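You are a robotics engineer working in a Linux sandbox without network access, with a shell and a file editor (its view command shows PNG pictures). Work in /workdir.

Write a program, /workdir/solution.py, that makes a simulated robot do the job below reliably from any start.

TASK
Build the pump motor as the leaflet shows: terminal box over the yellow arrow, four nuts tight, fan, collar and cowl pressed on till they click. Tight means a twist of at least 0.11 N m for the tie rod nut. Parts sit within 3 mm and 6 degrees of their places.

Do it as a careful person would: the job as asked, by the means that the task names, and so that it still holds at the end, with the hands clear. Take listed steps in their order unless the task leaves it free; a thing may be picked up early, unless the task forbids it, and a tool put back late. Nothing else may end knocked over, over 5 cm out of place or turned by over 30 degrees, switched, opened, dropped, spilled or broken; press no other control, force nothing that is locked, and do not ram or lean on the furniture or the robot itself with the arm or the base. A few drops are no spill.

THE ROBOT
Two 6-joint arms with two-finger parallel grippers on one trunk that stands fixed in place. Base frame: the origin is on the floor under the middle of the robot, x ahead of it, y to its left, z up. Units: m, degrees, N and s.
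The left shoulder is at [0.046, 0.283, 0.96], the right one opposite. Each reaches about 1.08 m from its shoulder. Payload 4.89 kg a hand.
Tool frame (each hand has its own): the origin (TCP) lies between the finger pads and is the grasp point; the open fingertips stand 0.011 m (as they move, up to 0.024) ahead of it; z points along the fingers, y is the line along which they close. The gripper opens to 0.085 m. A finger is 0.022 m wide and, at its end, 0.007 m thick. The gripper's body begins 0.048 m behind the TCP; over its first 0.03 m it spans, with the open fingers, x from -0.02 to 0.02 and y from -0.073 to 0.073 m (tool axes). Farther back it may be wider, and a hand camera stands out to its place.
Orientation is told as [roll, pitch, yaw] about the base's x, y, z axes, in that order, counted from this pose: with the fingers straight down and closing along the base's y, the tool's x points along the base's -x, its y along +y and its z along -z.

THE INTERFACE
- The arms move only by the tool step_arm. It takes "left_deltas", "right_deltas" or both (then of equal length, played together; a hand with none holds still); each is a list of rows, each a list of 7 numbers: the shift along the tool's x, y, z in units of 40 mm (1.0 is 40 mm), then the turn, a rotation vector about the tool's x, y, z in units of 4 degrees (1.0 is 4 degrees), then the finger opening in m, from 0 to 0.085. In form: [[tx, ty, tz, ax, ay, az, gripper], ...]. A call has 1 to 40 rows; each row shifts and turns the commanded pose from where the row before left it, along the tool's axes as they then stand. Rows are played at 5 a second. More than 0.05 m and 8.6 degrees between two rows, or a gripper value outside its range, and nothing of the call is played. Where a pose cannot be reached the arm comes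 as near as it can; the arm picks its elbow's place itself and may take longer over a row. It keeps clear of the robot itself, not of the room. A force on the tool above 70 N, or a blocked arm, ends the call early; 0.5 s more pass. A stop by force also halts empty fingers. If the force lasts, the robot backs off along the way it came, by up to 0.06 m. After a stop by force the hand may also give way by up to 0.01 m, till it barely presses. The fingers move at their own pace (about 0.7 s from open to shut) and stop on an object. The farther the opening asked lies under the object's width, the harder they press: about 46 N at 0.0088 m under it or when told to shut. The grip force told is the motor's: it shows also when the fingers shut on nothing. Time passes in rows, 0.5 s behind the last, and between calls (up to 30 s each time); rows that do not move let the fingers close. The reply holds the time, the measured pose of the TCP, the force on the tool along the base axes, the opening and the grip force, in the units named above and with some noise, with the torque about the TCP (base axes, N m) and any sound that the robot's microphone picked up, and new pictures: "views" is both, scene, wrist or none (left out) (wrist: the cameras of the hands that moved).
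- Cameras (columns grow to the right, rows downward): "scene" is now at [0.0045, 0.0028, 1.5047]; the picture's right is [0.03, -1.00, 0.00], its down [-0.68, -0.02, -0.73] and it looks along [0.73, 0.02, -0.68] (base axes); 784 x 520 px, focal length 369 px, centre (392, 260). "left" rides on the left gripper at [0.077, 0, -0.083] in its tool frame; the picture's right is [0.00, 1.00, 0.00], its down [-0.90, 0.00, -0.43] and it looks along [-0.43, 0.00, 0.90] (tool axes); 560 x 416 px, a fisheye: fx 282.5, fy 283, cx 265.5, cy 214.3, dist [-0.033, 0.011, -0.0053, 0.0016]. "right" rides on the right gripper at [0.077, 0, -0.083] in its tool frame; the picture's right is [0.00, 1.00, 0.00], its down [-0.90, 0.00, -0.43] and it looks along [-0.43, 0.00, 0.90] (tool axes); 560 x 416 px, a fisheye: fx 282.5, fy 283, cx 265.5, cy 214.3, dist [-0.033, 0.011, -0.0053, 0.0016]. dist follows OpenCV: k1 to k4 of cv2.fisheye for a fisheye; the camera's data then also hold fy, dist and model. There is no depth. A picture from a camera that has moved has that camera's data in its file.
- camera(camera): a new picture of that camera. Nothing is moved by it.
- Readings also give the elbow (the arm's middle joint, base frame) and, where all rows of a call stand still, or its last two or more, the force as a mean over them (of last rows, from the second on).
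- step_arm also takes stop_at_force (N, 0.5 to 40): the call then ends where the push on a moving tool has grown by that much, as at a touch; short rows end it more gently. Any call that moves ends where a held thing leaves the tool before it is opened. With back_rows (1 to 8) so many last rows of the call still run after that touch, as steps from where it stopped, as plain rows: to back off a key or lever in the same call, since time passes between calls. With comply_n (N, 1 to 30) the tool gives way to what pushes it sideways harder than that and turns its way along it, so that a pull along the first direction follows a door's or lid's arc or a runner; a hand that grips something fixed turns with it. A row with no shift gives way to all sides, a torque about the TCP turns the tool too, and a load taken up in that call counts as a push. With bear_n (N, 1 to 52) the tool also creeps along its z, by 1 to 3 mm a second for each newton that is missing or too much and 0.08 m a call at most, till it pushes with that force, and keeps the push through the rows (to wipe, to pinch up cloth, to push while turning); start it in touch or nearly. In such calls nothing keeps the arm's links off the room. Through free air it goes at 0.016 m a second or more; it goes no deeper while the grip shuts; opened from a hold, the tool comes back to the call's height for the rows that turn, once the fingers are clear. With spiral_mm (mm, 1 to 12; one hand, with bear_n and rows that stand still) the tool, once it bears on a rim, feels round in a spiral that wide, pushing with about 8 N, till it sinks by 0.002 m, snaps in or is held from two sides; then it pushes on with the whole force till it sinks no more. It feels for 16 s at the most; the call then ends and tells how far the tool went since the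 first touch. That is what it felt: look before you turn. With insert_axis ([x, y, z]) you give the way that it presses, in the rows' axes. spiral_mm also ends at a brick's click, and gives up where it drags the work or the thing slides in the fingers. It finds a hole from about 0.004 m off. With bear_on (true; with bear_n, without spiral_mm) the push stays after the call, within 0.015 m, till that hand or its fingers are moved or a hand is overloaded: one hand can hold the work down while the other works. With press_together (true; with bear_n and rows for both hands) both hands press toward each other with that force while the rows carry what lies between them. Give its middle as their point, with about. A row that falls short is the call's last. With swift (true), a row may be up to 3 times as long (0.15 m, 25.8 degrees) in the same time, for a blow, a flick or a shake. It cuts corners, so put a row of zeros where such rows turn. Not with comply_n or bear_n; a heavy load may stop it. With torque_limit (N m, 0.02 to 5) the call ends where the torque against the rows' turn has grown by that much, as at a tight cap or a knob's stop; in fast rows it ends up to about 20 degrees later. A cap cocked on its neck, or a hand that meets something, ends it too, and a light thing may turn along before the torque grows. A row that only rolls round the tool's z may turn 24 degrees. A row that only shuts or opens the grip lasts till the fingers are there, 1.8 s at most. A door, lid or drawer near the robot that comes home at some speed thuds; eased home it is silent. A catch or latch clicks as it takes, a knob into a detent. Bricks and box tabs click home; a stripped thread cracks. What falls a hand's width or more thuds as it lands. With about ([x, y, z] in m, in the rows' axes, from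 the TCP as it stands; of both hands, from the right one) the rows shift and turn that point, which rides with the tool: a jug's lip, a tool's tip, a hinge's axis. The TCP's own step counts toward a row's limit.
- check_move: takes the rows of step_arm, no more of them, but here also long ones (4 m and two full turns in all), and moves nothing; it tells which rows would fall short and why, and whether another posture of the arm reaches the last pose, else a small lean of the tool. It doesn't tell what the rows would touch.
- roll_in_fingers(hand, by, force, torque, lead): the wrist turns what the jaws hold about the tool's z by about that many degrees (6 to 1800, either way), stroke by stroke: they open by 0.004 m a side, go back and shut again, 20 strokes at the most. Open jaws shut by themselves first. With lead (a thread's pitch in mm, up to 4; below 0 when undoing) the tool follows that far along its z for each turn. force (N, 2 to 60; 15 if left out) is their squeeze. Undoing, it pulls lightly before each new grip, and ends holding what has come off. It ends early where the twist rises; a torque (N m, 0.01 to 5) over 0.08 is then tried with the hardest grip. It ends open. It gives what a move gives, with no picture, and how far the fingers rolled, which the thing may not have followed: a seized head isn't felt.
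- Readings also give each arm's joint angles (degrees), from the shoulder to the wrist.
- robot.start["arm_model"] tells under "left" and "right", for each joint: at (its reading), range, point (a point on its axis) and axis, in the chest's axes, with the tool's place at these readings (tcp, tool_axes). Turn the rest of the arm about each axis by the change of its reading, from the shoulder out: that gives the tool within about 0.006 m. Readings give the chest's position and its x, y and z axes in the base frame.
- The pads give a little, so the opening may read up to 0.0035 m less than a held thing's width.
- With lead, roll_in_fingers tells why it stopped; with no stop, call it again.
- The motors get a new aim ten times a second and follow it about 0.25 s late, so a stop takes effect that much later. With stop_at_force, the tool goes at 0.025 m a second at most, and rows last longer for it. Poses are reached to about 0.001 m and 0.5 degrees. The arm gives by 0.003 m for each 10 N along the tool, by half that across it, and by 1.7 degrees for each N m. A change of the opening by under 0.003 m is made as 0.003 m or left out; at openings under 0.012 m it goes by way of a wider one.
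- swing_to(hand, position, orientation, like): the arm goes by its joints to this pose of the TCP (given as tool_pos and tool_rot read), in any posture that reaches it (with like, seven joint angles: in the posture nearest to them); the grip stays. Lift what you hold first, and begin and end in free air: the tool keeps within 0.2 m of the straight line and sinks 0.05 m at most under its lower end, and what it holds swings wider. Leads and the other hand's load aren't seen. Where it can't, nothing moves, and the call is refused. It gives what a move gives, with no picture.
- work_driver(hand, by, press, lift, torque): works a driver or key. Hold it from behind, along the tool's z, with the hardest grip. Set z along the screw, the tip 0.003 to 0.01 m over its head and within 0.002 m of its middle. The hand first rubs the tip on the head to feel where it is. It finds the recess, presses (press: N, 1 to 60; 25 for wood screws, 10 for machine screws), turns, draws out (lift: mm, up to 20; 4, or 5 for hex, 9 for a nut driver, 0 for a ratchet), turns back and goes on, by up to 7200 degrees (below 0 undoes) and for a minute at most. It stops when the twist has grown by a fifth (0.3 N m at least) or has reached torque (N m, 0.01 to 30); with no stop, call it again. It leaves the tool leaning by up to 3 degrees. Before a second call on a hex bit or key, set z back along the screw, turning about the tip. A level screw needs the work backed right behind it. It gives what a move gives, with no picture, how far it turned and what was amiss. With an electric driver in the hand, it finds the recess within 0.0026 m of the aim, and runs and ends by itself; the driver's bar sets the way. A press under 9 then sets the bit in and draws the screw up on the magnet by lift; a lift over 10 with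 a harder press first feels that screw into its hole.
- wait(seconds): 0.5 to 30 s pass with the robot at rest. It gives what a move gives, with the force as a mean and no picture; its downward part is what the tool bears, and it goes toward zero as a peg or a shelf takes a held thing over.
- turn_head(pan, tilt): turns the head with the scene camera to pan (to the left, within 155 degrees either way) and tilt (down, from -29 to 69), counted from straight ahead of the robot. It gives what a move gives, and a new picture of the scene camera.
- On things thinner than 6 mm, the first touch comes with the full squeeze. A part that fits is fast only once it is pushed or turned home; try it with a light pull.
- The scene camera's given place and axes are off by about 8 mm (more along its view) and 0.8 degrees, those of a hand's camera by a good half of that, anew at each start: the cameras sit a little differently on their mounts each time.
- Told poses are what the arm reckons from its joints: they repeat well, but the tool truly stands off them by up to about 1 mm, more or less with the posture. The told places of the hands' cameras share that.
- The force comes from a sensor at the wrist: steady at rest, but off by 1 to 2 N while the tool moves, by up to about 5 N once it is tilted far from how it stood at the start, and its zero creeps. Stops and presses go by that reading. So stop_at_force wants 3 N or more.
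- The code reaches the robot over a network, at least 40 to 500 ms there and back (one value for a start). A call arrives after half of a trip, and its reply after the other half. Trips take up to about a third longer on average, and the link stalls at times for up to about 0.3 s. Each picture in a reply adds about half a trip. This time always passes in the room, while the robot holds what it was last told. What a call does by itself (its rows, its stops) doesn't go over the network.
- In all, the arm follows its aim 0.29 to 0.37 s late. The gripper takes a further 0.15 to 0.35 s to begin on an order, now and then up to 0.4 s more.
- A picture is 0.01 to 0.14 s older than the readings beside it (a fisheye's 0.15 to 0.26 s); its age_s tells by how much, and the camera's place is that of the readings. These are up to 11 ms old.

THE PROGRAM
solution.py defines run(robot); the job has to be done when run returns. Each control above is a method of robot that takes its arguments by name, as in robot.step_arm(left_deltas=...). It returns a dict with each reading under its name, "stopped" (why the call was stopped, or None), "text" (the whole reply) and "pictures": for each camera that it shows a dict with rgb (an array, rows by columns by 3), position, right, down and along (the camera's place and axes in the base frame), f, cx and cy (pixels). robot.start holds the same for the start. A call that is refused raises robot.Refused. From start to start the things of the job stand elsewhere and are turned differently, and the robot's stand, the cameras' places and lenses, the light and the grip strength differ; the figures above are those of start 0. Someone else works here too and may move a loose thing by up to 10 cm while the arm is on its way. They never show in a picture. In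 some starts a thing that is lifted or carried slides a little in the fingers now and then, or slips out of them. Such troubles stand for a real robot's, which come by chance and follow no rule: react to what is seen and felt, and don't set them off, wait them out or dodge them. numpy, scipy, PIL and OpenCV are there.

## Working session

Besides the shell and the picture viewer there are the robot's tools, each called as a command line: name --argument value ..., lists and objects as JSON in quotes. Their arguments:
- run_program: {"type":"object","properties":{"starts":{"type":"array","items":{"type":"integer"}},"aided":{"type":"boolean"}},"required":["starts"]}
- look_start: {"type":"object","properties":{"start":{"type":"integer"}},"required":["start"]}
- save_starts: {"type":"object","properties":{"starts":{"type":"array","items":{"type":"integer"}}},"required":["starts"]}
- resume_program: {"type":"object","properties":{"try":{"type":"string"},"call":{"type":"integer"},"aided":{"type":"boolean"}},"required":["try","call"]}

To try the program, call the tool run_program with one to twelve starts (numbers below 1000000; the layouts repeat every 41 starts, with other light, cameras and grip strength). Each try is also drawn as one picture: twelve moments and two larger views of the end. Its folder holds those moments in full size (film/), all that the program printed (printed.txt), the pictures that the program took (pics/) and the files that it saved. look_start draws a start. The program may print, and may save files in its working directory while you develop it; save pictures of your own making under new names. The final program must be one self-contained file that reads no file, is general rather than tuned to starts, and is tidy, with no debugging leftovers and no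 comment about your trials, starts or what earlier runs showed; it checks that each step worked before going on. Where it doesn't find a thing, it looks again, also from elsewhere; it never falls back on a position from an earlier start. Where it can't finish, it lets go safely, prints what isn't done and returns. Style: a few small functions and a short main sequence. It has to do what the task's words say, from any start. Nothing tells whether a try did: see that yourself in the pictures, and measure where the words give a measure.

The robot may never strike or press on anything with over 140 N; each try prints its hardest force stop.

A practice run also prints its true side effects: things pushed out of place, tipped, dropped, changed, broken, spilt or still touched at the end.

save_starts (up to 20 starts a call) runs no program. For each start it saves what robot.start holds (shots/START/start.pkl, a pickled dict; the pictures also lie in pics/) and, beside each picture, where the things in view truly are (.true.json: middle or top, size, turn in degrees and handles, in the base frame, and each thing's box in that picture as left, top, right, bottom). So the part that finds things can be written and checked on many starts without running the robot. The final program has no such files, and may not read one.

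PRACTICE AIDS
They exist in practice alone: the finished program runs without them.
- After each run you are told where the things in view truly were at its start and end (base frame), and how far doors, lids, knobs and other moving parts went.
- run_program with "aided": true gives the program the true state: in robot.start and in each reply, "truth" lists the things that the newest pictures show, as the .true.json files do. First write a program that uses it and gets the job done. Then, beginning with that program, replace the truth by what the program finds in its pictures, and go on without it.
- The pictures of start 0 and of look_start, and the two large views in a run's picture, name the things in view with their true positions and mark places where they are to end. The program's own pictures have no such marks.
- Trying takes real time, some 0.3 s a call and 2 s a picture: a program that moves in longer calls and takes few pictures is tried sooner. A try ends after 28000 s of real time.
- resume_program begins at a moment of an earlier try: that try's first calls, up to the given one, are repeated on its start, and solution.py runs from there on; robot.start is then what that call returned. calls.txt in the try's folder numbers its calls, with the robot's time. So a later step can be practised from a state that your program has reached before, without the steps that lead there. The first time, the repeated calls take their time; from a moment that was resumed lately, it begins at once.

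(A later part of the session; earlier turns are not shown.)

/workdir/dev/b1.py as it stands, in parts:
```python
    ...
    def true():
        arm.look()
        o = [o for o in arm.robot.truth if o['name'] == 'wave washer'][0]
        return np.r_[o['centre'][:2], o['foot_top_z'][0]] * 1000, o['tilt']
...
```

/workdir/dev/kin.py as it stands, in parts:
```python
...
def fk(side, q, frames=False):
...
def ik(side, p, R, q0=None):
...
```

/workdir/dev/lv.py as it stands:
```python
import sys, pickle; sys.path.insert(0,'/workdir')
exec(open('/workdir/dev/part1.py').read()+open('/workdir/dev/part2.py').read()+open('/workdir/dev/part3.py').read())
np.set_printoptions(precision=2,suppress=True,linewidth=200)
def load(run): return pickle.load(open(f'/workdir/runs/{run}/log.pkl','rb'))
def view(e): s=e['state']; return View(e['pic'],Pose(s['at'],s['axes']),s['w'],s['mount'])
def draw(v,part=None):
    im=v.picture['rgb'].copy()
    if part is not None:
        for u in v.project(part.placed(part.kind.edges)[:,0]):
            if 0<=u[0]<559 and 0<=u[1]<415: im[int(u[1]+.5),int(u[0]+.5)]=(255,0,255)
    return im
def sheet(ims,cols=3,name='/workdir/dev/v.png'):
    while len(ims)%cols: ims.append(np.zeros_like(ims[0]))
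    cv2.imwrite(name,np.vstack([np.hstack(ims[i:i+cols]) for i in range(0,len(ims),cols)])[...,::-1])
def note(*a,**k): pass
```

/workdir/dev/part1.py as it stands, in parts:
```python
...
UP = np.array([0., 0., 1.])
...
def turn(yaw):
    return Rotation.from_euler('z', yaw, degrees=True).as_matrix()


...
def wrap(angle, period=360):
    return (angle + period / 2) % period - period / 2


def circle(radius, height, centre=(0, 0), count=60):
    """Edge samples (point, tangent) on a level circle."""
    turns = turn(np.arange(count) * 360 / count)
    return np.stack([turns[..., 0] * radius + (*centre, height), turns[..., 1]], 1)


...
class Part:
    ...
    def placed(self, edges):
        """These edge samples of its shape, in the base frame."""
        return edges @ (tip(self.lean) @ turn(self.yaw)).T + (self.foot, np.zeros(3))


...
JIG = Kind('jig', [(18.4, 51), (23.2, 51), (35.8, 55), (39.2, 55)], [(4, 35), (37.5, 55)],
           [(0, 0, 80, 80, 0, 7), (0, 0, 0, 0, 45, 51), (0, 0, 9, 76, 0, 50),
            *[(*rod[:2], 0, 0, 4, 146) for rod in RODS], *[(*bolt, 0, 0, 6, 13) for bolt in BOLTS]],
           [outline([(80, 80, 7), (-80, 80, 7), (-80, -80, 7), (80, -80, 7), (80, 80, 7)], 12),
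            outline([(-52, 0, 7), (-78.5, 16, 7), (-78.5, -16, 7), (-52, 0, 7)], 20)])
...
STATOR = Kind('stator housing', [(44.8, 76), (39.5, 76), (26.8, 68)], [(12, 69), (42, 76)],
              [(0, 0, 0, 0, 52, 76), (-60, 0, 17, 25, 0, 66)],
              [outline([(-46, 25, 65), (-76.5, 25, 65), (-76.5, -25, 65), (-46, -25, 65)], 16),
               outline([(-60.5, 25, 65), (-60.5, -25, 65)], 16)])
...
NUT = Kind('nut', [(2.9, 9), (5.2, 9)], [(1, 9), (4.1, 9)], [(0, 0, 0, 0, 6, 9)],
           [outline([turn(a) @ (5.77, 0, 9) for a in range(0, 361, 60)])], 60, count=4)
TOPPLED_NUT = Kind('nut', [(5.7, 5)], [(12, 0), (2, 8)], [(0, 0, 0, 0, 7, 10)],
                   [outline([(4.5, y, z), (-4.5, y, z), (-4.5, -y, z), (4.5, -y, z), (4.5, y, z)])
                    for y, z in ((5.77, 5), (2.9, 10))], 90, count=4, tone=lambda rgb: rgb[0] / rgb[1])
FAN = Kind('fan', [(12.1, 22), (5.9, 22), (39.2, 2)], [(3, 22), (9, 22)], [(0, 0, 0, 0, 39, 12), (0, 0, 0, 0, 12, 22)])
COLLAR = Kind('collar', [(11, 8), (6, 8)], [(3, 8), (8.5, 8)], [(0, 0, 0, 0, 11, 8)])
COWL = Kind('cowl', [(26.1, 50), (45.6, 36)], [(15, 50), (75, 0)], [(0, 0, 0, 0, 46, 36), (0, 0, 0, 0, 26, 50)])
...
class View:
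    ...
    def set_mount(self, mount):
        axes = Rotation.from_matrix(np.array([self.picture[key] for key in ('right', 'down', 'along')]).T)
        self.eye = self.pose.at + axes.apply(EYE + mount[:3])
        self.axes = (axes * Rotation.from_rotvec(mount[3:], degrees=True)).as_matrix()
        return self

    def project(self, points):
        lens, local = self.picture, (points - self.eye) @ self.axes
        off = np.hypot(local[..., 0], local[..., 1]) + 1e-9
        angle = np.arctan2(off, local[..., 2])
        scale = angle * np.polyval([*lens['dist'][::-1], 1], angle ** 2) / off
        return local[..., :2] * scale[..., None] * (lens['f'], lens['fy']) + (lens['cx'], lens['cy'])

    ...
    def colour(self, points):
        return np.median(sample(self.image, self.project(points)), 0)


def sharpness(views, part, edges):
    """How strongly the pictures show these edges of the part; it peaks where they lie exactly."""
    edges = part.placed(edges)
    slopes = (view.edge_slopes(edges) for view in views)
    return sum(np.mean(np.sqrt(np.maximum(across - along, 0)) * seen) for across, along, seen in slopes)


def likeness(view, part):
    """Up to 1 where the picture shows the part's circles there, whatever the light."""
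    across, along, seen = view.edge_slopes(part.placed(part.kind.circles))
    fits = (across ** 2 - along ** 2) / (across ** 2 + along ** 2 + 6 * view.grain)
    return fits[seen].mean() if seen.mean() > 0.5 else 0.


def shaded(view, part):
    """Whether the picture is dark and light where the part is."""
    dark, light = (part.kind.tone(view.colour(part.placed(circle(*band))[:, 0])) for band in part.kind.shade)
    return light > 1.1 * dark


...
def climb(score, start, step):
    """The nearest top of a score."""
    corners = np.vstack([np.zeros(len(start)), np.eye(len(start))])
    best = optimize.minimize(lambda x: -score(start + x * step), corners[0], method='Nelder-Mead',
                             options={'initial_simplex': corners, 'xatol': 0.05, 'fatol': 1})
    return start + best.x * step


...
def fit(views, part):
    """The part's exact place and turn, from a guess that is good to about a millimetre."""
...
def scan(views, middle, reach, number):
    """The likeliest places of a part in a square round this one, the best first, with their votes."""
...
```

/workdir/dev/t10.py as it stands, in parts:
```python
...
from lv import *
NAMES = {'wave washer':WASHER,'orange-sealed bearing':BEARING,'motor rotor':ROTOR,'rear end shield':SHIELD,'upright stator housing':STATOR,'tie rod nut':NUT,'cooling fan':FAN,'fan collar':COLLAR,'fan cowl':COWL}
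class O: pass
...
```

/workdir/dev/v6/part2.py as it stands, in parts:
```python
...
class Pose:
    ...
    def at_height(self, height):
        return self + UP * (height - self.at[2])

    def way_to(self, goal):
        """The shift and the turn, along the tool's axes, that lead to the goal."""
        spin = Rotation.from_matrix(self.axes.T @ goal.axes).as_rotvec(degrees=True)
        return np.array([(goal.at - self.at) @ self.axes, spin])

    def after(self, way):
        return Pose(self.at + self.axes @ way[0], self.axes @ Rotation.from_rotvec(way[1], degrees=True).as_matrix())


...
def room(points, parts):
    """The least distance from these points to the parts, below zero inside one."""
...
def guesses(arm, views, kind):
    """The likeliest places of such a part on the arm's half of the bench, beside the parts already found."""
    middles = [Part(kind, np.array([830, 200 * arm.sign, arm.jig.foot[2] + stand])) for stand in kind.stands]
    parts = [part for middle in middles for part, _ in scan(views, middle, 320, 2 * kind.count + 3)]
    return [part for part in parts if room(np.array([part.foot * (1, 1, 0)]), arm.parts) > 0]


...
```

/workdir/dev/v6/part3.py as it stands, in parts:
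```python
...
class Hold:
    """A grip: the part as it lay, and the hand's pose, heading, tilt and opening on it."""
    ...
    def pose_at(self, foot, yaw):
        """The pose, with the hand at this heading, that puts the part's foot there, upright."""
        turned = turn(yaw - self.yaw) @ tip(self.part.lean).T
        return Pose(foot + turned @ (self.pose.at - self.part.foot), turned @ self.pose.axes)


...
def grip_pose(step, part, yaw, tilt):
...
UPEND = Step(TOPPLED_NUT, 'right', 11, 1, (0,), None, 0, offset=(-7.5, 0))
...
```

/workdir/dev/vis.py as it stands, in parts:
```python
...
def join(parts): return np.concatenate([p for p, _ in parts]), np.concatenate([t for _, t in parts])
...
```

```bash
cd /workdir; echo == 62; n=$(grep -n SLIP runs/060_start62/notes.txt | head -1 | cut -d: -f1); sed -n "$((n-8)),\$p" runs/060_start62/notes.txt | grep -v "propped?" | cut -c1-210 | head -60; echo == 63; grep -v "propped? .* like .*0.0, .*0.0" runs/060_start63/notes.txt | cut -c1-200 | sed -n 3,50p
```

```text
== 62
750 1472 miss None   w85.1 F(1 1 1)
758 1493 seen [ 855.8 -265.2  745.2] lean [0 0] 0.40 0.57   w22.7 F(1 1 1)
772 1519 seen [ 854.6 -264.   740. ] lean [0 0] 0.61 0.72   w22.7 F(1 0 1)
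791 1545 survey cow(1015 -311 736 0) fan(831 -339 739 0) col(806 -207 739 0) nut(855 -265 743 0)   w85.1 F(1 0 1)
791 1545 miss None   w85.1 F(1 0 1)
799 1565 seen [ 854.9 -263.8  743.6] lean [0 0] 0.64 0.65   w22.7 F(1 0 1)
802 1571   STOP stopped in row 1 (right hand): the force on the tool passed its limit at 70 N (the readings are from after the stop); the commanded pose is now the me
802 1571 gripped tilt 0 nut true (852 -263 738) d (-2.1 -0.0 -4.2) y1 t90  w11.2 F(2 1 3)
804 1573 SLIP nut true (856 -263 740) d (3.0 0.3 -21.0) y1 t90  w0.0 F(2 0 0)
818 1592 survey cow(1015 -311 737 0) fan(832 -340 739 0) col(807 -207 739 0) nut(857 -264 743 0)   w85.1 F(2 0 1)
818 1592 miss None   w85.1 F(2 0 1)
826 1612 seen [ 855.1 -264.5  745.8] lean [0 0] 0.56 0.64   w23.2 F(1 0 1)
840 1637 seen [ 863.4 -263.4  739. ] lean [0 0] 0.49 0.69   w22.7 F(2 1 1)
== 63
63 91 jig [849.4  39.1 740.1] -0.0   w85.2 F(1 -0 0)
63 91 survey rea(950 360 740 -8) rot(869 239 743 0) bea(755 211 738 0) bea(625 191 739 0) wav(729 369 753 0)   w85.2 F(1 -0 0)
74 122 gripped tilt 0 wave w true (730 370 754) d (0.8 0.6 0.2) y-90 t0  w34.1 F(0 1 1)
79 135   STOP stopped in row 9 (left hand): the held thing left the tool; the commanded pose is now the measured one
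79 135   HEARD thud
79 135   MOVED wave w (68.8 -16.0 134.1) t132 at (850 40 927) ['mount', 'bring', 'insert', 'feel', 'glide']
79 135 SLIP wave w true (783 24 755) d (-67.4 -15.5 -150.7) y123 t132  w31.9 F(0 -0 0)
93 153 survey rea(949 360 741 -8) rot(869 239 743 0) bea(754 212 739 0) bea(625 192 739 0) wav(759 14 744 -73)   w84.7 F(0 -0 -0)
101 174 seen [760.   14.1 743.6] lean [  6. -19.] 0.89 0.92   w46.1 F(1 -0 0)
110 190 seen [760.   13.9 743.9] lean [  4. -19.] 0.87 0.91   w46.1 F(0 -0 1)
112 193 touch 41.1   w46.1 F(0 -0 0)
112 193 miss (array([760.,  14., 744.]), 0, 0)   w46.1 F(0 -0 0)
126 213 survey rea(950 360 740 -8) rot(869 239 744 0) bea(754 211 739 0) bea(625 192 739 0) wav(760 12 740 -29)   w84.7 F(1 -0 0)
134 234 seen [760.   14.1 744. ] lean [  3. -17.] 0.89 0.91   w46.1 F(0 -1 1)
143 250 seen [759.8  13.7 744.4] lean [ -3. -18.] 0.89 0.93   w46.1 F(1 -0 1)
145 253 touch 40.8   w46.1 F(-1 -1 2)
145 253 miss (array([760.,  14., 744.]), 0, 0)   w46.1 F(-1 -1 2)
159 273 survey rea(949 360 741 -8) rot(870 239 743 0) bea(754 212 739 0) bea(625 192 739 0) wav(760 14 744 -73)   w84.7 F(0 1 0)
167 294 seen [759.6  13.9 744.7] lean [ -1. -17.] 0.89 0.94   w46.1 F(-0 0 1)
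176 310 seen [759.9  13.9 744. ] lean [  5. -19.] 0.88 0.92   w46.1 F(-0 -0 1)
178 313 touch 41.4   w46.1 F(-0 0 1)
178 313 miss (array([760.,  14., 745.]), 0, 0)   w46.1 F(-0 0 1)
192 332 survey rea(950 360 740 -8) rot(869 239 743 0) bea(754 212 739 0) bea(625 192 739 0) wav(759 14 744 58)   w84.7 F(0 -1 0)
200 353 seen [760.   13.8 743.5] lean [  1. -19.] 0.90 0.93   w46.1 F(0 -0 0)
209 369 seen [760.3  14.  743.1] lean [  1. -20.] 0.89 0.90   w46.1 F(0 -1 0)
211 372 touch 42.4   w46.1 F(-0 -1 1)
211 372 miss (array([760.,  14., 744.]), 0, 0)   w46.1 F(-0 -1 1)
225 391 survey rea(950 360 740 -8) rot(869 239 743 0) bea(625 192 739 0) bea(754 212 739 0)   w84.7 F(1 -0 0)
230 432 washer [-2. -2.  0.] 0.40   w42.0 F(0 -1 0)
234 438 washer [-2. -2.  0.] 0.40   w42.0 F(-0 -1 -0)
248 457 survey rea(950 360 740 -8) rot(870 239 743 0) bea(754 211 739 0) bea(625 192 739 0) wav(760 15 745 -19)   w85.2 F(0 -0 0)
256 479 seen [759.9  14.  744.2] lean [ -2. -16.] 0.85 0.93   w46.3 F(-0 -1 0)
265 495 seen [760.   13.8 743.8] lean [ -1. -17.] 0.90 0.94   w46.3 F(0 -0 0)
267 498 touch 41.4   w46.3 F(0 1 1)
267 498 miss (array([760.,  14., 744.]), 0, 0)   w46.3 F(0 1 1)
281 517 survey rea(949 360 740 -8) rot(869 239 744 0) bea(754 212 739 0) bea(625 192 740 0) wav(760 13 739 -78)   w85.2 F(1 -0 0)
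289 540 seen [759.7  13.9 744.6] lean [  0. -17.] 0.88 0.93   w46.3 F(-0 0 0)
298 555 seen [760.3  14.  743.5] lean [  1. -19.] 0.89 0.92   w46.3 F(0 -0 1)
300 559 touch 41.4   w46.3 F(1 -0 0)
300 559 miss (array([760.,  14., 745.]), 0, 0)   w46.3 F(1 -0 0)
314 578 survey rea(950 360 740 -7) bea(755 211 739 0) bea(625 192 740 0) wav(760 13 741 68)   w85.2 F(0 -0 0)
322 600 seen [760.2  13.9 743.4] lean [ -2. -18.] 0.89 0.90   w46.3 F(-1 -0 1)
331 616 seen [760.1  13.9 743.6] lean [  3. -20.] 0.89 0.93   w46.3 F(-0 -0 0)
333 619 touch 42.2   w46.3 F(0 -0 1)
333 619 miss (array([760.,  14., 743.]), 0, 0)   w46.3 F(0 -0 1)
347 639 survey rea(950 360 740 -8) rot(869 239 743 0) bea(755 211 738 0) bea(625 191 739 0) wav(760 12 739 -29)   w85.2 F(1 -1 0)
347 639 miss None   w85.2 F(1 -1 0)
```

```bash
cd /workdir; n=$(grep -n "miss" runs/060_start62/notes.txt | head -1 | cut -d: -f1); sed -n "$((n-3)),\$p" runs/060_start62/notes.txt | grep -v "propped?" | cut -c1-190 | head -48; head -4 runs/060_start62/notes.txt | cut -c1-220; cd dev; cat > t.py <<'EOF'
from lv import *
L=load('060_start62')
last=None
for e in L:
    ns=sorted((tuple(o['centre']),o['tilt'],o['yaw']) for o in e['truth'] if o['name']=='tie rod nut' and o['centre'][2]<0.8 and o['centre'][1]<-0.2 and o['centre'][0]>0.8)
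    if ns and ns!=last: print(e['n'],e['where'][-3:],ns); last=ns
EOF
python t.py
```

```text
137 237 gripped tilt 0 rotor true (870 240 745) d (1.6 0.3 -0.1) y-90 t0  w11.5 F(0 0 1)
144 255 lowered rotor true (851 40 758) d (0.7 0.1 -0.9) y-77 t1 togo (0.3 -0.3 0.3) w11.5 F(0 0 -6)
147 259 pushed False rotor true (851 40 758) d (0.6 0.3 0.0) y-77 t0 togo (-0.3 -0.1 -0.7) w11.5 F(-2 1 12)
152 268 miss None   w85.1 F(1 1 0)
163 287 gripped tilt 33 stator true (1007 -84 740) d (1.6 1.1 0.6) y-118 t0  w5.3 F(-3 2 4)
193 314 survey sta(951 -107 740 15) cow(1015 -311 738 0) fan(831 -339 739 0) col(806 -207 739 0) nut(727 -148 740 -23) nut(638 -31 740 28) nut(875 -190 743 -38) nut(828 -261 740 0)   w85.1 F
204 340 gripped tilt 18 stator true (951 -107 740) d (-1.6 0.5 0.0) y-74 t0  w40.9 F(2 2 4)
210 360 lowered stator true (848 40 792) d (-1.3 0.3 -0.4) y-91 t1 togo (0.5 0.1 -0.2) w40.3 F(1 0 -11)
212 362 pushed False stator true (848 40 791) d (-1.1 0.2 -1.4) y-91 t1 togo (-0.5 -0.0 -0.6) w40.3 F(-1 2 3)
228 393 gripped tilt 0 bearin true (795 280 740) d (0.2 0.1 0.1) y-77 t0  w34.7 F(-0 0 2)
234 408 lowered bearin true (850 39 866) d (0.1 -0.8 -0.1) y-65 t0 togo (0.3 -0.0 -0.5) w34.7 F(0 -0 1)
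238 413 pushed False bearin true (851 39 866) d (0.4 -0.8 0.2) y-65 t0 togo (0.7 -0.1 -0.6) w34.7 F(-3 1 20)
253 439 gripped tilt 0 rear e true (833 426 740) d (0.8 -0.3 -0.4) y-44 t0  w45.9 F(-1 0 1)
259 455 lowered rear e true (850 40 865) d (0.6 0.3 -0.8) y0 t0 togo (-0.3 -0.1 1.2) w45.9 F(1 0 2)
262 459 pushed False rear e true (850 40 865) d (0.5 0.4 -0.7) y0 t0 togo (-0.2 -0.2 0.6) w45.9 F(-1 1 17)
279 485 pushed False rear e true (850 39 864) d (0.1 -0.9 -11.9) y0 t0 togo (-0.2 0.4 -1.3) w22.4 F(-6 2 48)
280 488 pressed rear e true (850 39 864) d (0.4 -0.8 -11.9) y0 t0 togo (0.2 -0.0 -0.7) w24.4 F(-1 0 4)
293 512 gripped tilt 33 nut true (639 -31 740) d (1.7 0.2 -0.1) y-95 t0  w10.1 F(-1 1 2)
299 526 lowered nut true (889 79 885) d (0.8 0.5 0.1) y-88 t0 togo (-0.2 0.1 2.2) w10.1 F(-3 2 5)
302 530 lowered nut true (890 79 885) d (1.1 0.3 -0.5) y-89 t0 togo (0.4 0.4 2.8) w10.1 F(-4 0 6)
305 534 lowered nut true (889 78 883) d (1.5 0.2 -0.0) y-88 t0 togo (-1.0 -0.5 0.3) w10.1 F(-0 2 1)
327 629 stroke [888.6  78.9 876.6] true (889 79 876) d (0.4 0.1 -0.6) y32 t0   w10.1 F(3 0 2)
341 654 gripped tilt 33 nut true (728 -148 740) d (1.4 0.9 -0.2) y-82 t1  w10.1 F(-1 2 2)
347 668 lowered nut true (811 1 883) d (0.9 0.4 0.0) y-91 t1 togo (-0.2 -0.2 0.2) w10.1 F(-1 2 2)
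369 752 stroke [811.1   1.3 876.6] true (811 1 876) d (-0.1 -0.3 -0.6) y30 t0   w10.1 F(0 -0 1)
371 755 miss None   w17.9 F(-0 0 2)
383 776 gripped tilt 0 nut true (827 -260 740) d (-1.4 -0.3 -0.7) y-58 t0  w10.1 F(1 1 2)
387 788   MOVED nut (0.2 0.2 0.6) t66 at (845 -245 960) ['set_down', 'carry', 'cruise', 'move', 'glide']
389 804   STOP stopped in row 27 (right hand): the arm was blocked (forearm on something outside); the commanded pose is now the measured one
389 804 set down nut true (858 -258 763) d (-2.3 2.3 -4.9) y56 t65 togo (1.7 -0.6 25.0) w10.1 F(-1 -0 2)
394 812   SHORT [('right hand out of reach, approached as far as the arm can', "row 1 (row 1: the arm would meet the robot's body; short by 0.01 m and 8.0 degrees)")]
397 814   SHORT [('right hand out of reach, approached as far as the arm can', "row 1 (row 1: the arm would meet the robot's body; short by 0.006 m and 8.0 degrees)")]
400 816   SHORT [('right hand out of reach, approached as far as the arm can', "row 1 (row 1: the arm would meet the robot's body; short by 0.007 m and 8.0 degrees)")]
403 819   SHORT [('right hand out of reach, approached as far as the arm can', "row 1 (row 1: the arm would meet the robot's body; short by 0.011 m and 8.0 degrees)")]
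405 820 survey cow(1012 -310 741 0) fan(830 -339 741 0)   w85.1 F(-1 -1 2)
406 826   SHORT [('right hand out of reach, approached as far as the arm can', "row 1 (row 1: the arm would meet the robot's body; short by 0.012 m and 8.0 degrees)")]
409 828   SHORT [('right hand out of reach, approached as far as the arm can', "row 1 (row 1: the arm would meet the robot's body; short by 0.015 m and 8.0 degrees)")]
414 834 fallen [-14.6  23.   34.5] y-28.4 lean [0. 0.] like [0.0, 0.0, 0.36]    w85.1 F(0 1 2)
414 834 miss None   w85.1 F(0 1 2)
427 850 survey cow(1015 -311 737 0) fan(831 -339 739 0) col(806 -207 739 0) nut(875 -189 739 -24) nut(840 -261 740 -12)   w85.1 F(0 1 1)
438 875 gripped tilt 33 nut true (875 -189 740) d (0.6 0.7 -0.2) y-84 t0  w10.1 F(-0 2 2)
444 889 lowered nut true (889 1 883) d (1.0 0.5 0.2) y-92 t0 togo (-0.1 -0.0 0.1) w10.1 F(-1 2 2)
466 976 stroke [889.    1.  876.6] true (889 1 876) d (-0.0 0.0 -0.6) y27 t0   w10.1 F(3 -0 2)
468 979 miss None   w17.9 F(0 1 2)
477 994 seen [ 843.2 -261.4  733.1] lean [0 0] 0.55 0.83   w22.7 F(1 1 1)
479 998 touch 5.6   w22.7 F(1 1 2)
488 1015 seen [ 839.6 -261.2  745.8] lean [0 0] 0.65 0.75   w22.7 F(0 0 1)
507 1043 survey cow(1015 -311 737 0) fan(831 -339 739 0) col(807 -207 739 0) nut(840 -260 742 1)   w84.8 F(0 1 1)
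31 38 jig [849.5  39.5 740.7] -0.2   w85.1 F(-0 1 0)
31 38 survey sta(1007 -85 739 -28) cow(1015 -311 737 0) fan(831 -340 739 0) col(807 -207 739 0) nut(875 -189 739 -26) nut(638 -31 741 28) nut(727 -148 741 -28) nut(829 -261 739 -1)   w85.1 F(-0 1 0)
63 88 jig [849.7  39.9 740.6] 0.0   w85.1 F(1 -1 0)
63 88 survey rea(832 426 741 -43) rot(869 240 743 0) bea(795 279 740 0) bea(738 270 739 0) wav(730 370 754 0)   w85.1 F(1 -1 0)
4 ['find_jig', 'tour', 'look'] [((0.827, -0.259, 0.745), 0, -65.0)]
396 ['look_again', 'tour', 'look'] [((0.839, -0.26, 0.745), 90, 167.0)]
501 ['look_again', 'tour', 'look'] [((0.839, -0.26, 0.745), 90, 179.0)]
526 ['inspect', 'glimpse', 'look'] [((0.839, -0.261, 0.745), 90, 178.0)]
539 ['look_again', 'tour', 'look'] [((0.839, -0.261, 0.745), 90, 179.0)]
583 ['look_again', 'tour', 'look'] [((0.851, -0.262, 0.745), 90, -1.0)]
608 ['inspect', 'glimpse', 'look'] [((0.85, -0.262, 0.745), 90, -4.0)]
659 ['look_again', 'tour', 'look'] [((0.851, -0.263, 0.745), 90, 2.0)]
687 ['inspect', 'glimpse', 'look'] [((0.851, -0.263, 0.745), 90, 1.0)]
728 ['inspect', 'glimpse', 'look'] [((0.855, -0.263, 0.745), 90, -2.0)]
741 ['look_again', 'tour', 'look'] [((0.855, -0.264, 0.745), 90, -1.0)]
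769 ['inspect', 'glimpse', 'look'] [((0.855, -0.263, 0.745), 90, 2.0)]
782 ['look_again', 'tour', 'look'] [((0.855, -0.264, 0.745), 90, 0.0)]
809 ['look_again', 'tour', 'look'] [((0.856, -0.263, 0.745), 90, 1.0)]
837 ['inspect', 'glimpse', 'look'] [((0.863, -0.263, 0.745), 90, 2.0)]
```

```bash
cd /workdir/dev; cat > t.py <<'EOF'
from lv import *
class O: pass
L=load('060_start62')
es=[e for e in L if e['side']=='right']
st=next(e['state'] for e in es if e['state']['jig'] is not None)
ims=[]
for lo,hi in ((0,14),(175,194)):
    vs=[view(e).set_mount(st['mount']) for e in es if lo<e['n']<hi and 'tour' in e['where']]
    arm=O(); arm.side='right'; arm.sign=-1; arm.jig=Part(JIG,*st['jig']); arm.parts=[]
    print([g.foot.round().astype(int).tolist()[:2] for g in guesses(arm,vs,NUT)])
    for foot in ([875,-189,740],[827,-259,740]):
        for k in (NUT,TOPPLED_NUT):
            p=fit(vs,scan(vs,Part(k,np.array(foot,float)),3,1)[0][0])
            cs=[[v.colour(p.placed(circle(*b))[:,0]) for b in k.shade] for v in vs]
            print(k is NUT,p.foot.round(1),np.round([likeness(v,p) for v in vs],2),np.round([k.tone(c[1])/k.tone(c[0]) for c in cs],2))
        if lo:
          for v in vs:
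            u=v.project(np.array(foot)+UP*9).astype(int)
            u=np.clip(u,0,(559,415))
            im=cv2.copyMakeBorder(v.picture['rgb'],100,100,100,100,cv2.BORDER_CONSTANT)[u[1]+80:u[1]+120,u[0]+80:u[0]+120]
            ims.append(cv2.resize(im,None,fx=6,fy=6,interpolation=cv2.INTER_CUBIC))
for e in es:
    if 'glimpse' in e['where'] and 371<e['n']<500:
        v=view(e); o=min([o for o in e['truth'] if o['name']=='tie rod nut'],key=lambda o:np.linalg.norm(np.array(o['centre'])*1000-v.pose.at))
        u=v.project(np.array(o['centre'])*1000).astype(int)
        im=cv2.copyMakeBorder(v.picture['rgb'],100,100,100,100,cv2.BORDER_CONSTANT)[u[1]+70:u[1]+130,u[0]+70:u[0]+130]
        ims.append(cv2.resize(im,None,fx=4,fy=4,interpolation=cv2.INTER_CUBIC))
sheet(ims,4)
EOF
python t.py; ls ../runs/060_start62/film; sed -n 386,396p ../runs/060_start62/calls.txt
```

```text
[[921, 111], [638, -31], [779, 111], [806, -207], [1097, -95], [821, -323], [618, -19], [875, -189], [727, -148], [814, -345], [833, -340]]
True [ 875.5 -189.   739.2] [0.2  0.84 0.66 0.25] [1.03 1.2  1.24 1.13]
False [ 874.6 -189.5  743.4] [0.52 0.84 0.58 0.44] [1.2  1.23 1.19 1.11]
True [ 827.8 -259.6  738.4] [0.19 0.8  0.81 0.03] [1.09 1.35 1.32 1.15]
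False [ 828.6 -261.2  739.3] [0.54 0.75 0.8  0.3 ] [1.19 1.21 1.16 1.15]
[[806, -207], [779, 111], [921, -31], [922, 111], [638, -31], [727, -148], [813, -345], [618, -19], [833, -321], [822, -324], [844, -324]]
True [ 875.6 -188.9  738.7] [ 0.15  0.72  0.64 -0.02] [0.99 1.18 1.27 1.09]
False [ 874.9 -189.7  743.5] [0.53 0.83 0.64 0.28] [1.19 1.24 1.2  1.14]
True [ 827.9 -259.1  738.4] [0.08 0.78 0.74 0.11] [1.16 1.34 1.34 1.16]
False [ 828.4 -260.9  739.7] [0.19 0.79 0.72 0.36] [1.2  1.2  1.16 1.15]
00_0s.png
01_59s.png
02_104s.png
03_169s.png
04_271s.png
05_385s.png
06_598s.png
07_788s.png
08_972s.png
09_1198s.png
10_1398s.png
11_1652s.png
386 781.7 s step_arm
387 788.4 s step_arm
388 797.2 s step_arm
389 804.1 s step_arm
390 805.3 s step_arm
391 806.7 s step_arm
392 809.1 s step_arm
393 811.0 s step_arm
394 812.0 s step_arm
395 813.0 s step_arm
396 813.3 s camera
```

View /workdir/dev/v.png

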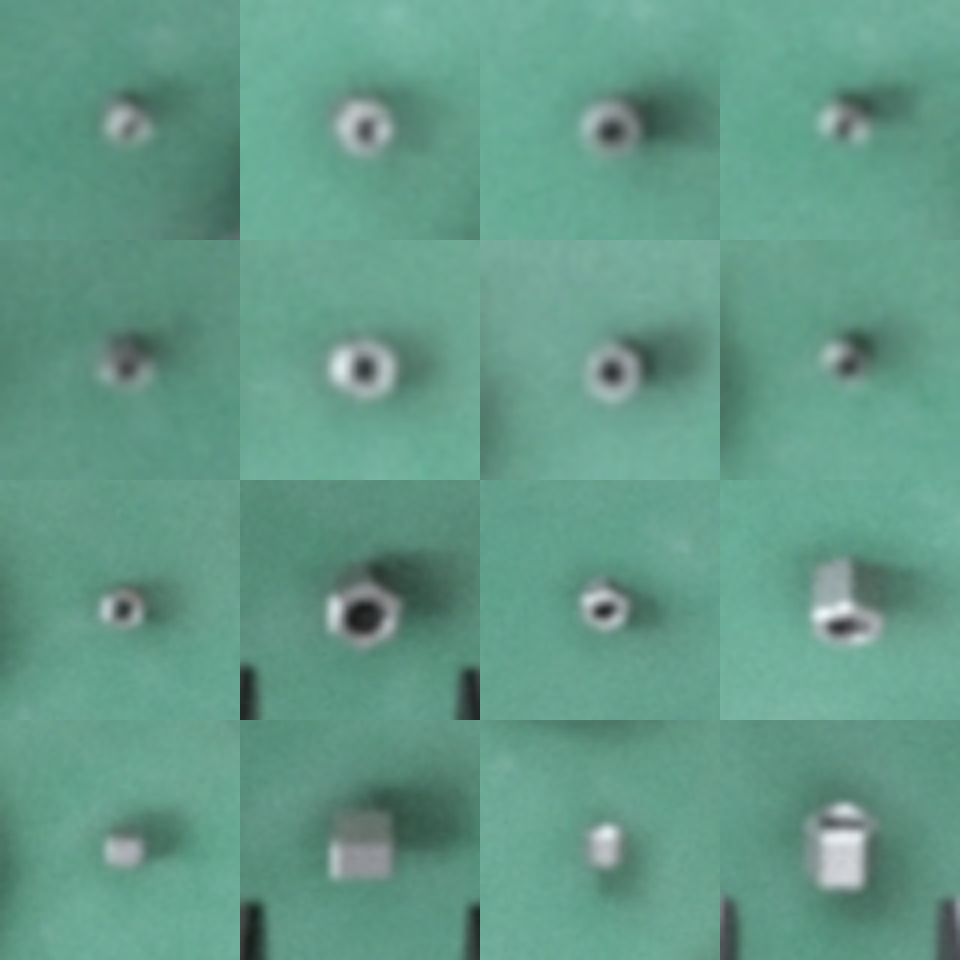

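```bash
cd /workdir/dev; python - <<'EOF'
import kin, numpy as np, cv2
np.set_printoptions(precision=3,suppress=True)
m=kin.st['arm_model']['right']
print(np.array(m['point'])); print(np.array(m['axis'])); print(m['tcp'], m['at'], m['range'])
im=cv2.imread('/workdir/runs/060_start62/film/07_788s.png'); print(im.shape); cv2.imwrite('v.png',im)
EOF
grep -l "gripped tilt 0 nut" ../runs/*/notes.txt | xargs -n1 dirname | xargs -n1 basename | tr '\n' ' '; grep -h -A4 "gripped tilt 0 nut" ../runs/04[6-9]*/notes.txt ../runs/05*/notes.txt | grep -v "^--" | grep "set down\|STOP\|SHORT" | cut -c1-170
```

```text
[[ 0.06  -0.42   0.   ]
 [ 0.048 -0.282  0.   ]
 [ 0.048 -0.282  0.   ]
 [ 0.028 -0.416  0.424]
 [ 0.415 -0.381  0.369]
 [ 0.404 -0.255  0.369]
 [ 0.503 -0.246  0.269]]
[[ 0.     0.     1.   ]
 [-0.089  0.996  0.   ]
 [ 0.     0.     0.   ]
 [-0.089  0.996  0.   ]
 [ 0.089 -0.996  0.   ]
 [-0.996 -0.089  0.001]
 [-0.001  0.    -1.   ]]
[0.5032, -0.2458, 0.1273] [5.09, -4.21, 0.0, 102.19, 97.95, 89.97, 5.09] [[-170.0, 170.0], [-95.0, 112.0], [0.0, 0.0], [2.0, 164.0], [-66.0, 273.0], [-170.0, 170.0], [-175.0, 175.0]]
(400, 640, 3)
041_start7 054_start48 060_start62 543 1122 set down nut true (714 -34 739) d (0.7 -5.2 -4.9) y129 t155 togo (0.2 0.4 1.6) w11.2 F(-2 -1 8)
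```

View /workdir/dev/v.png

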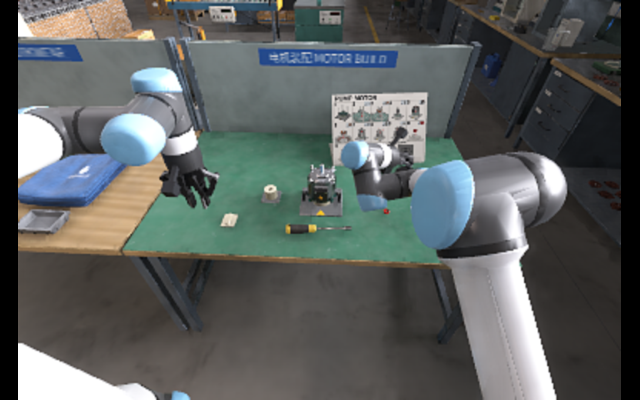

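```bash
cd /workdir/dev; cat > t.py <<'EOF'
from lv import *
import kin, glob, os
class O: pass
# wrist heights for laid poses
for foot in ([700,-100,742],[830,-260,742],[880,-190,742],[640,-230,742],[930,-300,742]):
    foot=np.array(foot,float); out=[]
    for sw in (-120,-100,-90,-80,-70):
        h=np.degrees(np.arctan2(foot[1]+282,foot[0]-48))
        part=Part(TOPPLED_NUT,foot); pose=grip_pose(UPEND,part,h,0)
        hold=Hold(UPEND,replace(part,lean=turn(h)[:2,1]*-65),pose,h,0)
        goal=hold.pose_at(foot,h+sw); q=None; a=pose.at_height(960); w=a.way_to(goal.at_height(960))
        for p in [a.after(w*t) for t in np.linspace(0,1,8)]+[goal]: q,e=kin.ik('right',p.at/1000,p.axes,q)
        pts=np.array(kin.fk('right',q,True))*1000
        out.append('%d: e%.0f w1 %s w2z %d'%(sw,e,pts[4].round().astype(int),pts[6][2]))
    print(foot,' | '.join(out))
# ranks of true nuts among the peaks
for run in sorted(os.path.basename(os.path.dirname(p)) for p in glob.glob('../runs/06*/log.pkl')+glob.glob('../runs/054*/log.pkl')):
    L=load(run); es=[e for e in L if e['side']=='right']
    st=next((e['state'] for e in es if e['state']['jig'] is not None),None)
    if not st: continue
    vs=[view(e).set_mount(st['mount']) for e in es[:4]]
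    T={tuple(o['centre']):o for e in es[:4] for o in e['truth']}
    big=[Part(k,np.array(o['centre'])*1000*(1,1,0)+UP*740,o['yaw']+90) for o in T.values() for n,k in (('cooling fan',FAN),('fan collar',COLLAR),('fan cowl',COWL),('upright stator housing',STATOR)) if o['name']==n]
    jig=Part(JIG,*st['jig'])
    hits=scan(vs,Part(NUT,np.array([830,-200,jig.foot[2]])),320,80)
    f=[(p,v) for p,v in hits if room(np.array([p.foot*(1,1,0)]),big)>0 and room(np.array([p.top]),[jig])>0]
    r=lambda hs:[next((i for i,(p,v) in enumerate(hs) if np.linalg.norm(p.foot[:2]-np.array(c[:2])*1000)<4),99) for c,o in T.items() if o['name']=='tie rod nut']
    print(run[4:],max(r(hits)),max(r(f)),end=' | ')
EOF
python t.py
```

```text
[ 700. -100.  742.] -120: e0 w1 [ 537 -451  827] w2z 819 | -100: e0 w1 [ 620 -457  897] w2z 819 | -90: e0 w1 [ 675 -452  919] w2z 819 | -80: e0 w1 [ 728 -440  932] w2z 819 | -70: e0 w1 [ 776 -421  940] w2z 819
[ 830. -260.  742.] -120: e0 w1 [ 594 -567  820] w2z 819 | -100: e0 w1 [ 667 -591  890] w2z 819 | -90: e0 w1 [ 721 -598  915] w2z 819 | -80: e0 w1 [ 776 -599  930] w2z 819 | -70: e0 w1 [ 827 -591  939] w2z 819
[ 880. -190.  742.] -120: e0 w1 [ 675 -519  816] w2z 819 | -100: e0 w1 [ 746 -536  885] w2z 819 | -90: e0 w1 [ 800 -538  912] w2z 819 | -80: e0 w1 [ 855 -534  929] w2z 819 | -70: e24 w1 [ 870 -522  939] w2z 823
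[ 640. -230.  742.] -120: e0 w1 [ 405 -534  841] w2z 819 | -100: e0 w1 [ 494 -560  907] w2z 819 | -90: e0 w1 [ 549 -566  925] w2z 819 | -80: e0 w1 [ 603 -565  936] w2z 819 | -70: e0 w1 [ 653 -556  942] w2z 819
[ 930. -300.  742.] -120: e0 w1 [ 685 -601  815] w2z 819 | -100: e0 w1 [ 753 -627  884] w2z 819 | -90: e0 w1 [ 806 -636  911] w2z 819 | -80: e9 w1 [ 847 -636  928] w2z 820 | -70: e43 w1 [ 850 -626  939] w2z 825
start29 3 3 | start46 5 3 | start47 6 3 | start48 6 3 | start49 4 3 | start50 4 3 | start51 8 5 | start52 6 3 | start53 3 3 | start54 4 3 | start55 6 3 | start56 9 3 | start29 4 3 | start48 6 3 | start57 5 3 | start58 6 3 | start59 13 7 | start60 5 3 | start61 4 3 | start62 14 7 | start64 3 3 | start65 5 3 | start66 4 3 | 
```

```bash
cd /workdir/dev; cat > t12.py <<'EOF'
from lv import *
ims=[]
for run in ('060_start62','054_start48','041_start7'):
    L=load(run)
    gs=[e for e in L if e['side']=='right' and ('glimpse' in e['where'] or 'inspect' in e['where'])]
    for a,b in zip(gs,gs[1:]):
        if b['n']-a['n']>4 or not b['truth']: continue
        far,near=view(a),view(b)
        os_=[o for o in b['truth'] if o['name']=='tie rod nut' and 60<o['tilt']<120 and np.linalg.norm(np.array(o['centre'])*1000-near.pose.at)<80]
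        if not os_: continue
        o=os_[0]; true=np.array(o['centre'])*1000-UP*5; jz=b['state']['jig'][0][2]
        part=Part(TOPPLED_NUT,np.r_[true[:2]+(1,-1),jz])
        for v in (far,near): part=max(scan([v],part,8,3),key=lambda hit: hit[1]+0.3*shaded(v,hit[0]))[0]
        views, ray = [far, near], (part.top - near.eye) / (part.top - near.eye)[2]
        along = [replace(part, foot=part.foot + ray * rise) for rise in np.arange(-4, 4.1, 0.5)]
        p=fit(views,max(along, key=lambda part: sharpness(views, part, part.kind.circles)))
        q=p.foot+ray*(jz-p.foot[2])
        # pose search at the known height with the marks alone
        marks=np.vstack(TOPPLED_NUT.marks)
        sc=lambda x: sharpness(views,Part(TOPPLED_NUT,np.r_[x[:2],jz],x[2]),marks)
        x=max((climb(sc,np.r_[part.foot[:2],y],np.array([.7,.7,5])) for y in range(0,180,15)),key=sc)
        print(run[4:],b['n'],'scan',(part.foot-true).round(1),'fit',(p.foot-true).round(1),'yaw %d'%wrap(p.yaw-o['yaw'],90),'ray',(q-true).round(1),'marks',(x[:2]-true[:2]).round(1),'%d'%wrap(x[2]-o['yaw'],180))
EOF
python t12.py
```

```text
start62 477 scan [ 1.  -1.   0.7] fit [ 4.3 -1.5 -6.9] yaw 2 ray [-0.  -0.6  0.7] marks [-0.  -0.5] -89
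start62 488 scan [1.  2.  0.7] fit [ 0.7 -1.1  5.7] yaw 10 ray [1.2 1.8 0.7] marks [1.2 0.4] 0
start62 515 scan [ 1.  -1.   0.7] fit [-0.5 -0.6  1.3] yaw 0 ray [-0.1 -0.6  0.7] marks [-0.4 -0.6] -89
start62 529 scan [0.  2.  0.7] fit [ 0.8 -1.1  4.3] yaw 2 ray [0.7 1.  0.7] marks [-0.2 -1. ] -88
start62 556 scan [1.  0.  0.7] fit [ 1.9 -0.1 -2.5] yaw 0 ray [ 0.  -0.2  0.7] marks [-0.  -0.2] -88
start62 570 scan [0.  1.  0.7] fit [ 1.1 -2.   6.5] yaw 0 ray [0.9 1.3 0.7] marks [ 1.1 -0.1] -2
start62 597 scan [0.  0.  0.7] fit [-0.7 -0.2  0.7] yaw -2 ray [-0.7 -0.2  0.7] marks [-1.2 -0.3] 89
start62 611 scan [0.  2.  0.7] fit [ 1.2 -2.3  5.6] yaw 3 ray [1.1 0.5 0.7] marks [ 0.3 -1.5] -89
start62 638 scan [ 1.  -1.   0.7] fit [ 3.3 -0.7 -5.2] yaw 0 ray [-0.1 -0.8  0.7] marks [-0.1 -0.8] -89
start62 649 scan [0.  2.  0.7] fit [ 0.8 -1.8  4.6] yaw -1 ray [0.7 0.4 0.7] marks [0.7 0.2] 0
start62 676 scan [0.  3.  0.7] fit [ 0.6 -1.7  8. ] yaw -1 ray [0.5 2.6 0.7] marks [-0.3 -0.5] 89
start62 690 scan [0.  0.  0.7] fit [ 0.1 -0.1 -0.4] yaw -1 ray [-0.6 -0.1  0.7] marks [-0.5 -0.1] 88
start62 717 scan [0.  2.  0.7] fit [ 0.5 -1.6  5.3] yaw 0 ray [0.4 1.1 0.7] marks [-0.5 -1.1] 89
start62 731 scan [0.  0.  0.7] fit [ 0.9 -0.1 -2.2] yaw 1 ray [-0.8 -0.2  0.7] marks [-0.7 -0.1] -88
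start62 758 scan [0.  2.  0.7] fit [ 0.7 -0.9  4. ] yaw 1 ray [0.6 1.  0.7] marks [-0.4 -0.7] -89
start62 772 scan [ 0.  -1.   0.7] fit [-0.4 -1.  -0.2] yaw -1 ray [-0.9 -1.   0.7] marks [-0.9 -1. ] 89
start62 799 scan [-1.   2.   0.7] fit [-0.1 -0.3  4.6] yaw 0 ray [-0.2  1.9  0.7] marks [-0.5 -1.2] -89
start62 826 scan [0.  2.  0.7] fit [-0.4 -1.1  5. ] yaw 0 ray [-0.5  1.4  0.7] marks [-0.  -1.6] 89
start62 840 scan [ 0.  -1.   0.7] fit [-0.4 -0.5  0.4] yaw 0 ray [-0.6 -0.5  0.7] marks [-0.7 -0.6] -88
start48 407 scan [2.  0.  0.6] fit [ 1.6 -1.3 -1.8] yaw 3 ray [ 0.3 -1.9  0.6] marks [ 0.5 -1.2] -2
start48 418 scan [ 0.  -1.   0.6] fit [ 0.3 -0.9  1.2] yaw 0 ray [ 0.2 -0.6  0.6] marks [ 0.1 -0.6] 89
start48 445 scan [3.  0.  0.6] fit [-0.8 -1.3  3.1] yaw -8 ray [ 0.5 -0.7  0.6] marks [ 1.1 -1.1] -1
start48 456 scan [0.  0.  0.6] fit [ 0.7 -1.3  2.7] yaw 0 ray [ 0.2 -0.3  0.6] marks [ 0.2 -0.4] 89
start48 492 scan [3.  0.  0.6] fit [ 0.3 -1.9  4.6] yaw 1 ray [ 2.4 -1.   0.6] marks [ 1.  -1.1] 0
start48 503 scan [ 0.  -1.   0.6] fit [-0.1 -0.8  1. ] yaw 0 ray [-0.2 -0.6  0.6] marks [-0.2 -0.5] 89
start48 534 scan [2.  0.  0.6] fit [ 0.6 -1.1  1. ] yaw -7 ray [ 0.8 -1.   0.6] marks [ 0.6 -1.1] -1
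start7 63 scan [ 1.  -2.   1.2] fit [-1.  -1.3  2.4] yaw 3 ray [-0.3 -1.3  1.2] marks [-0.7 -1.5] 0
```

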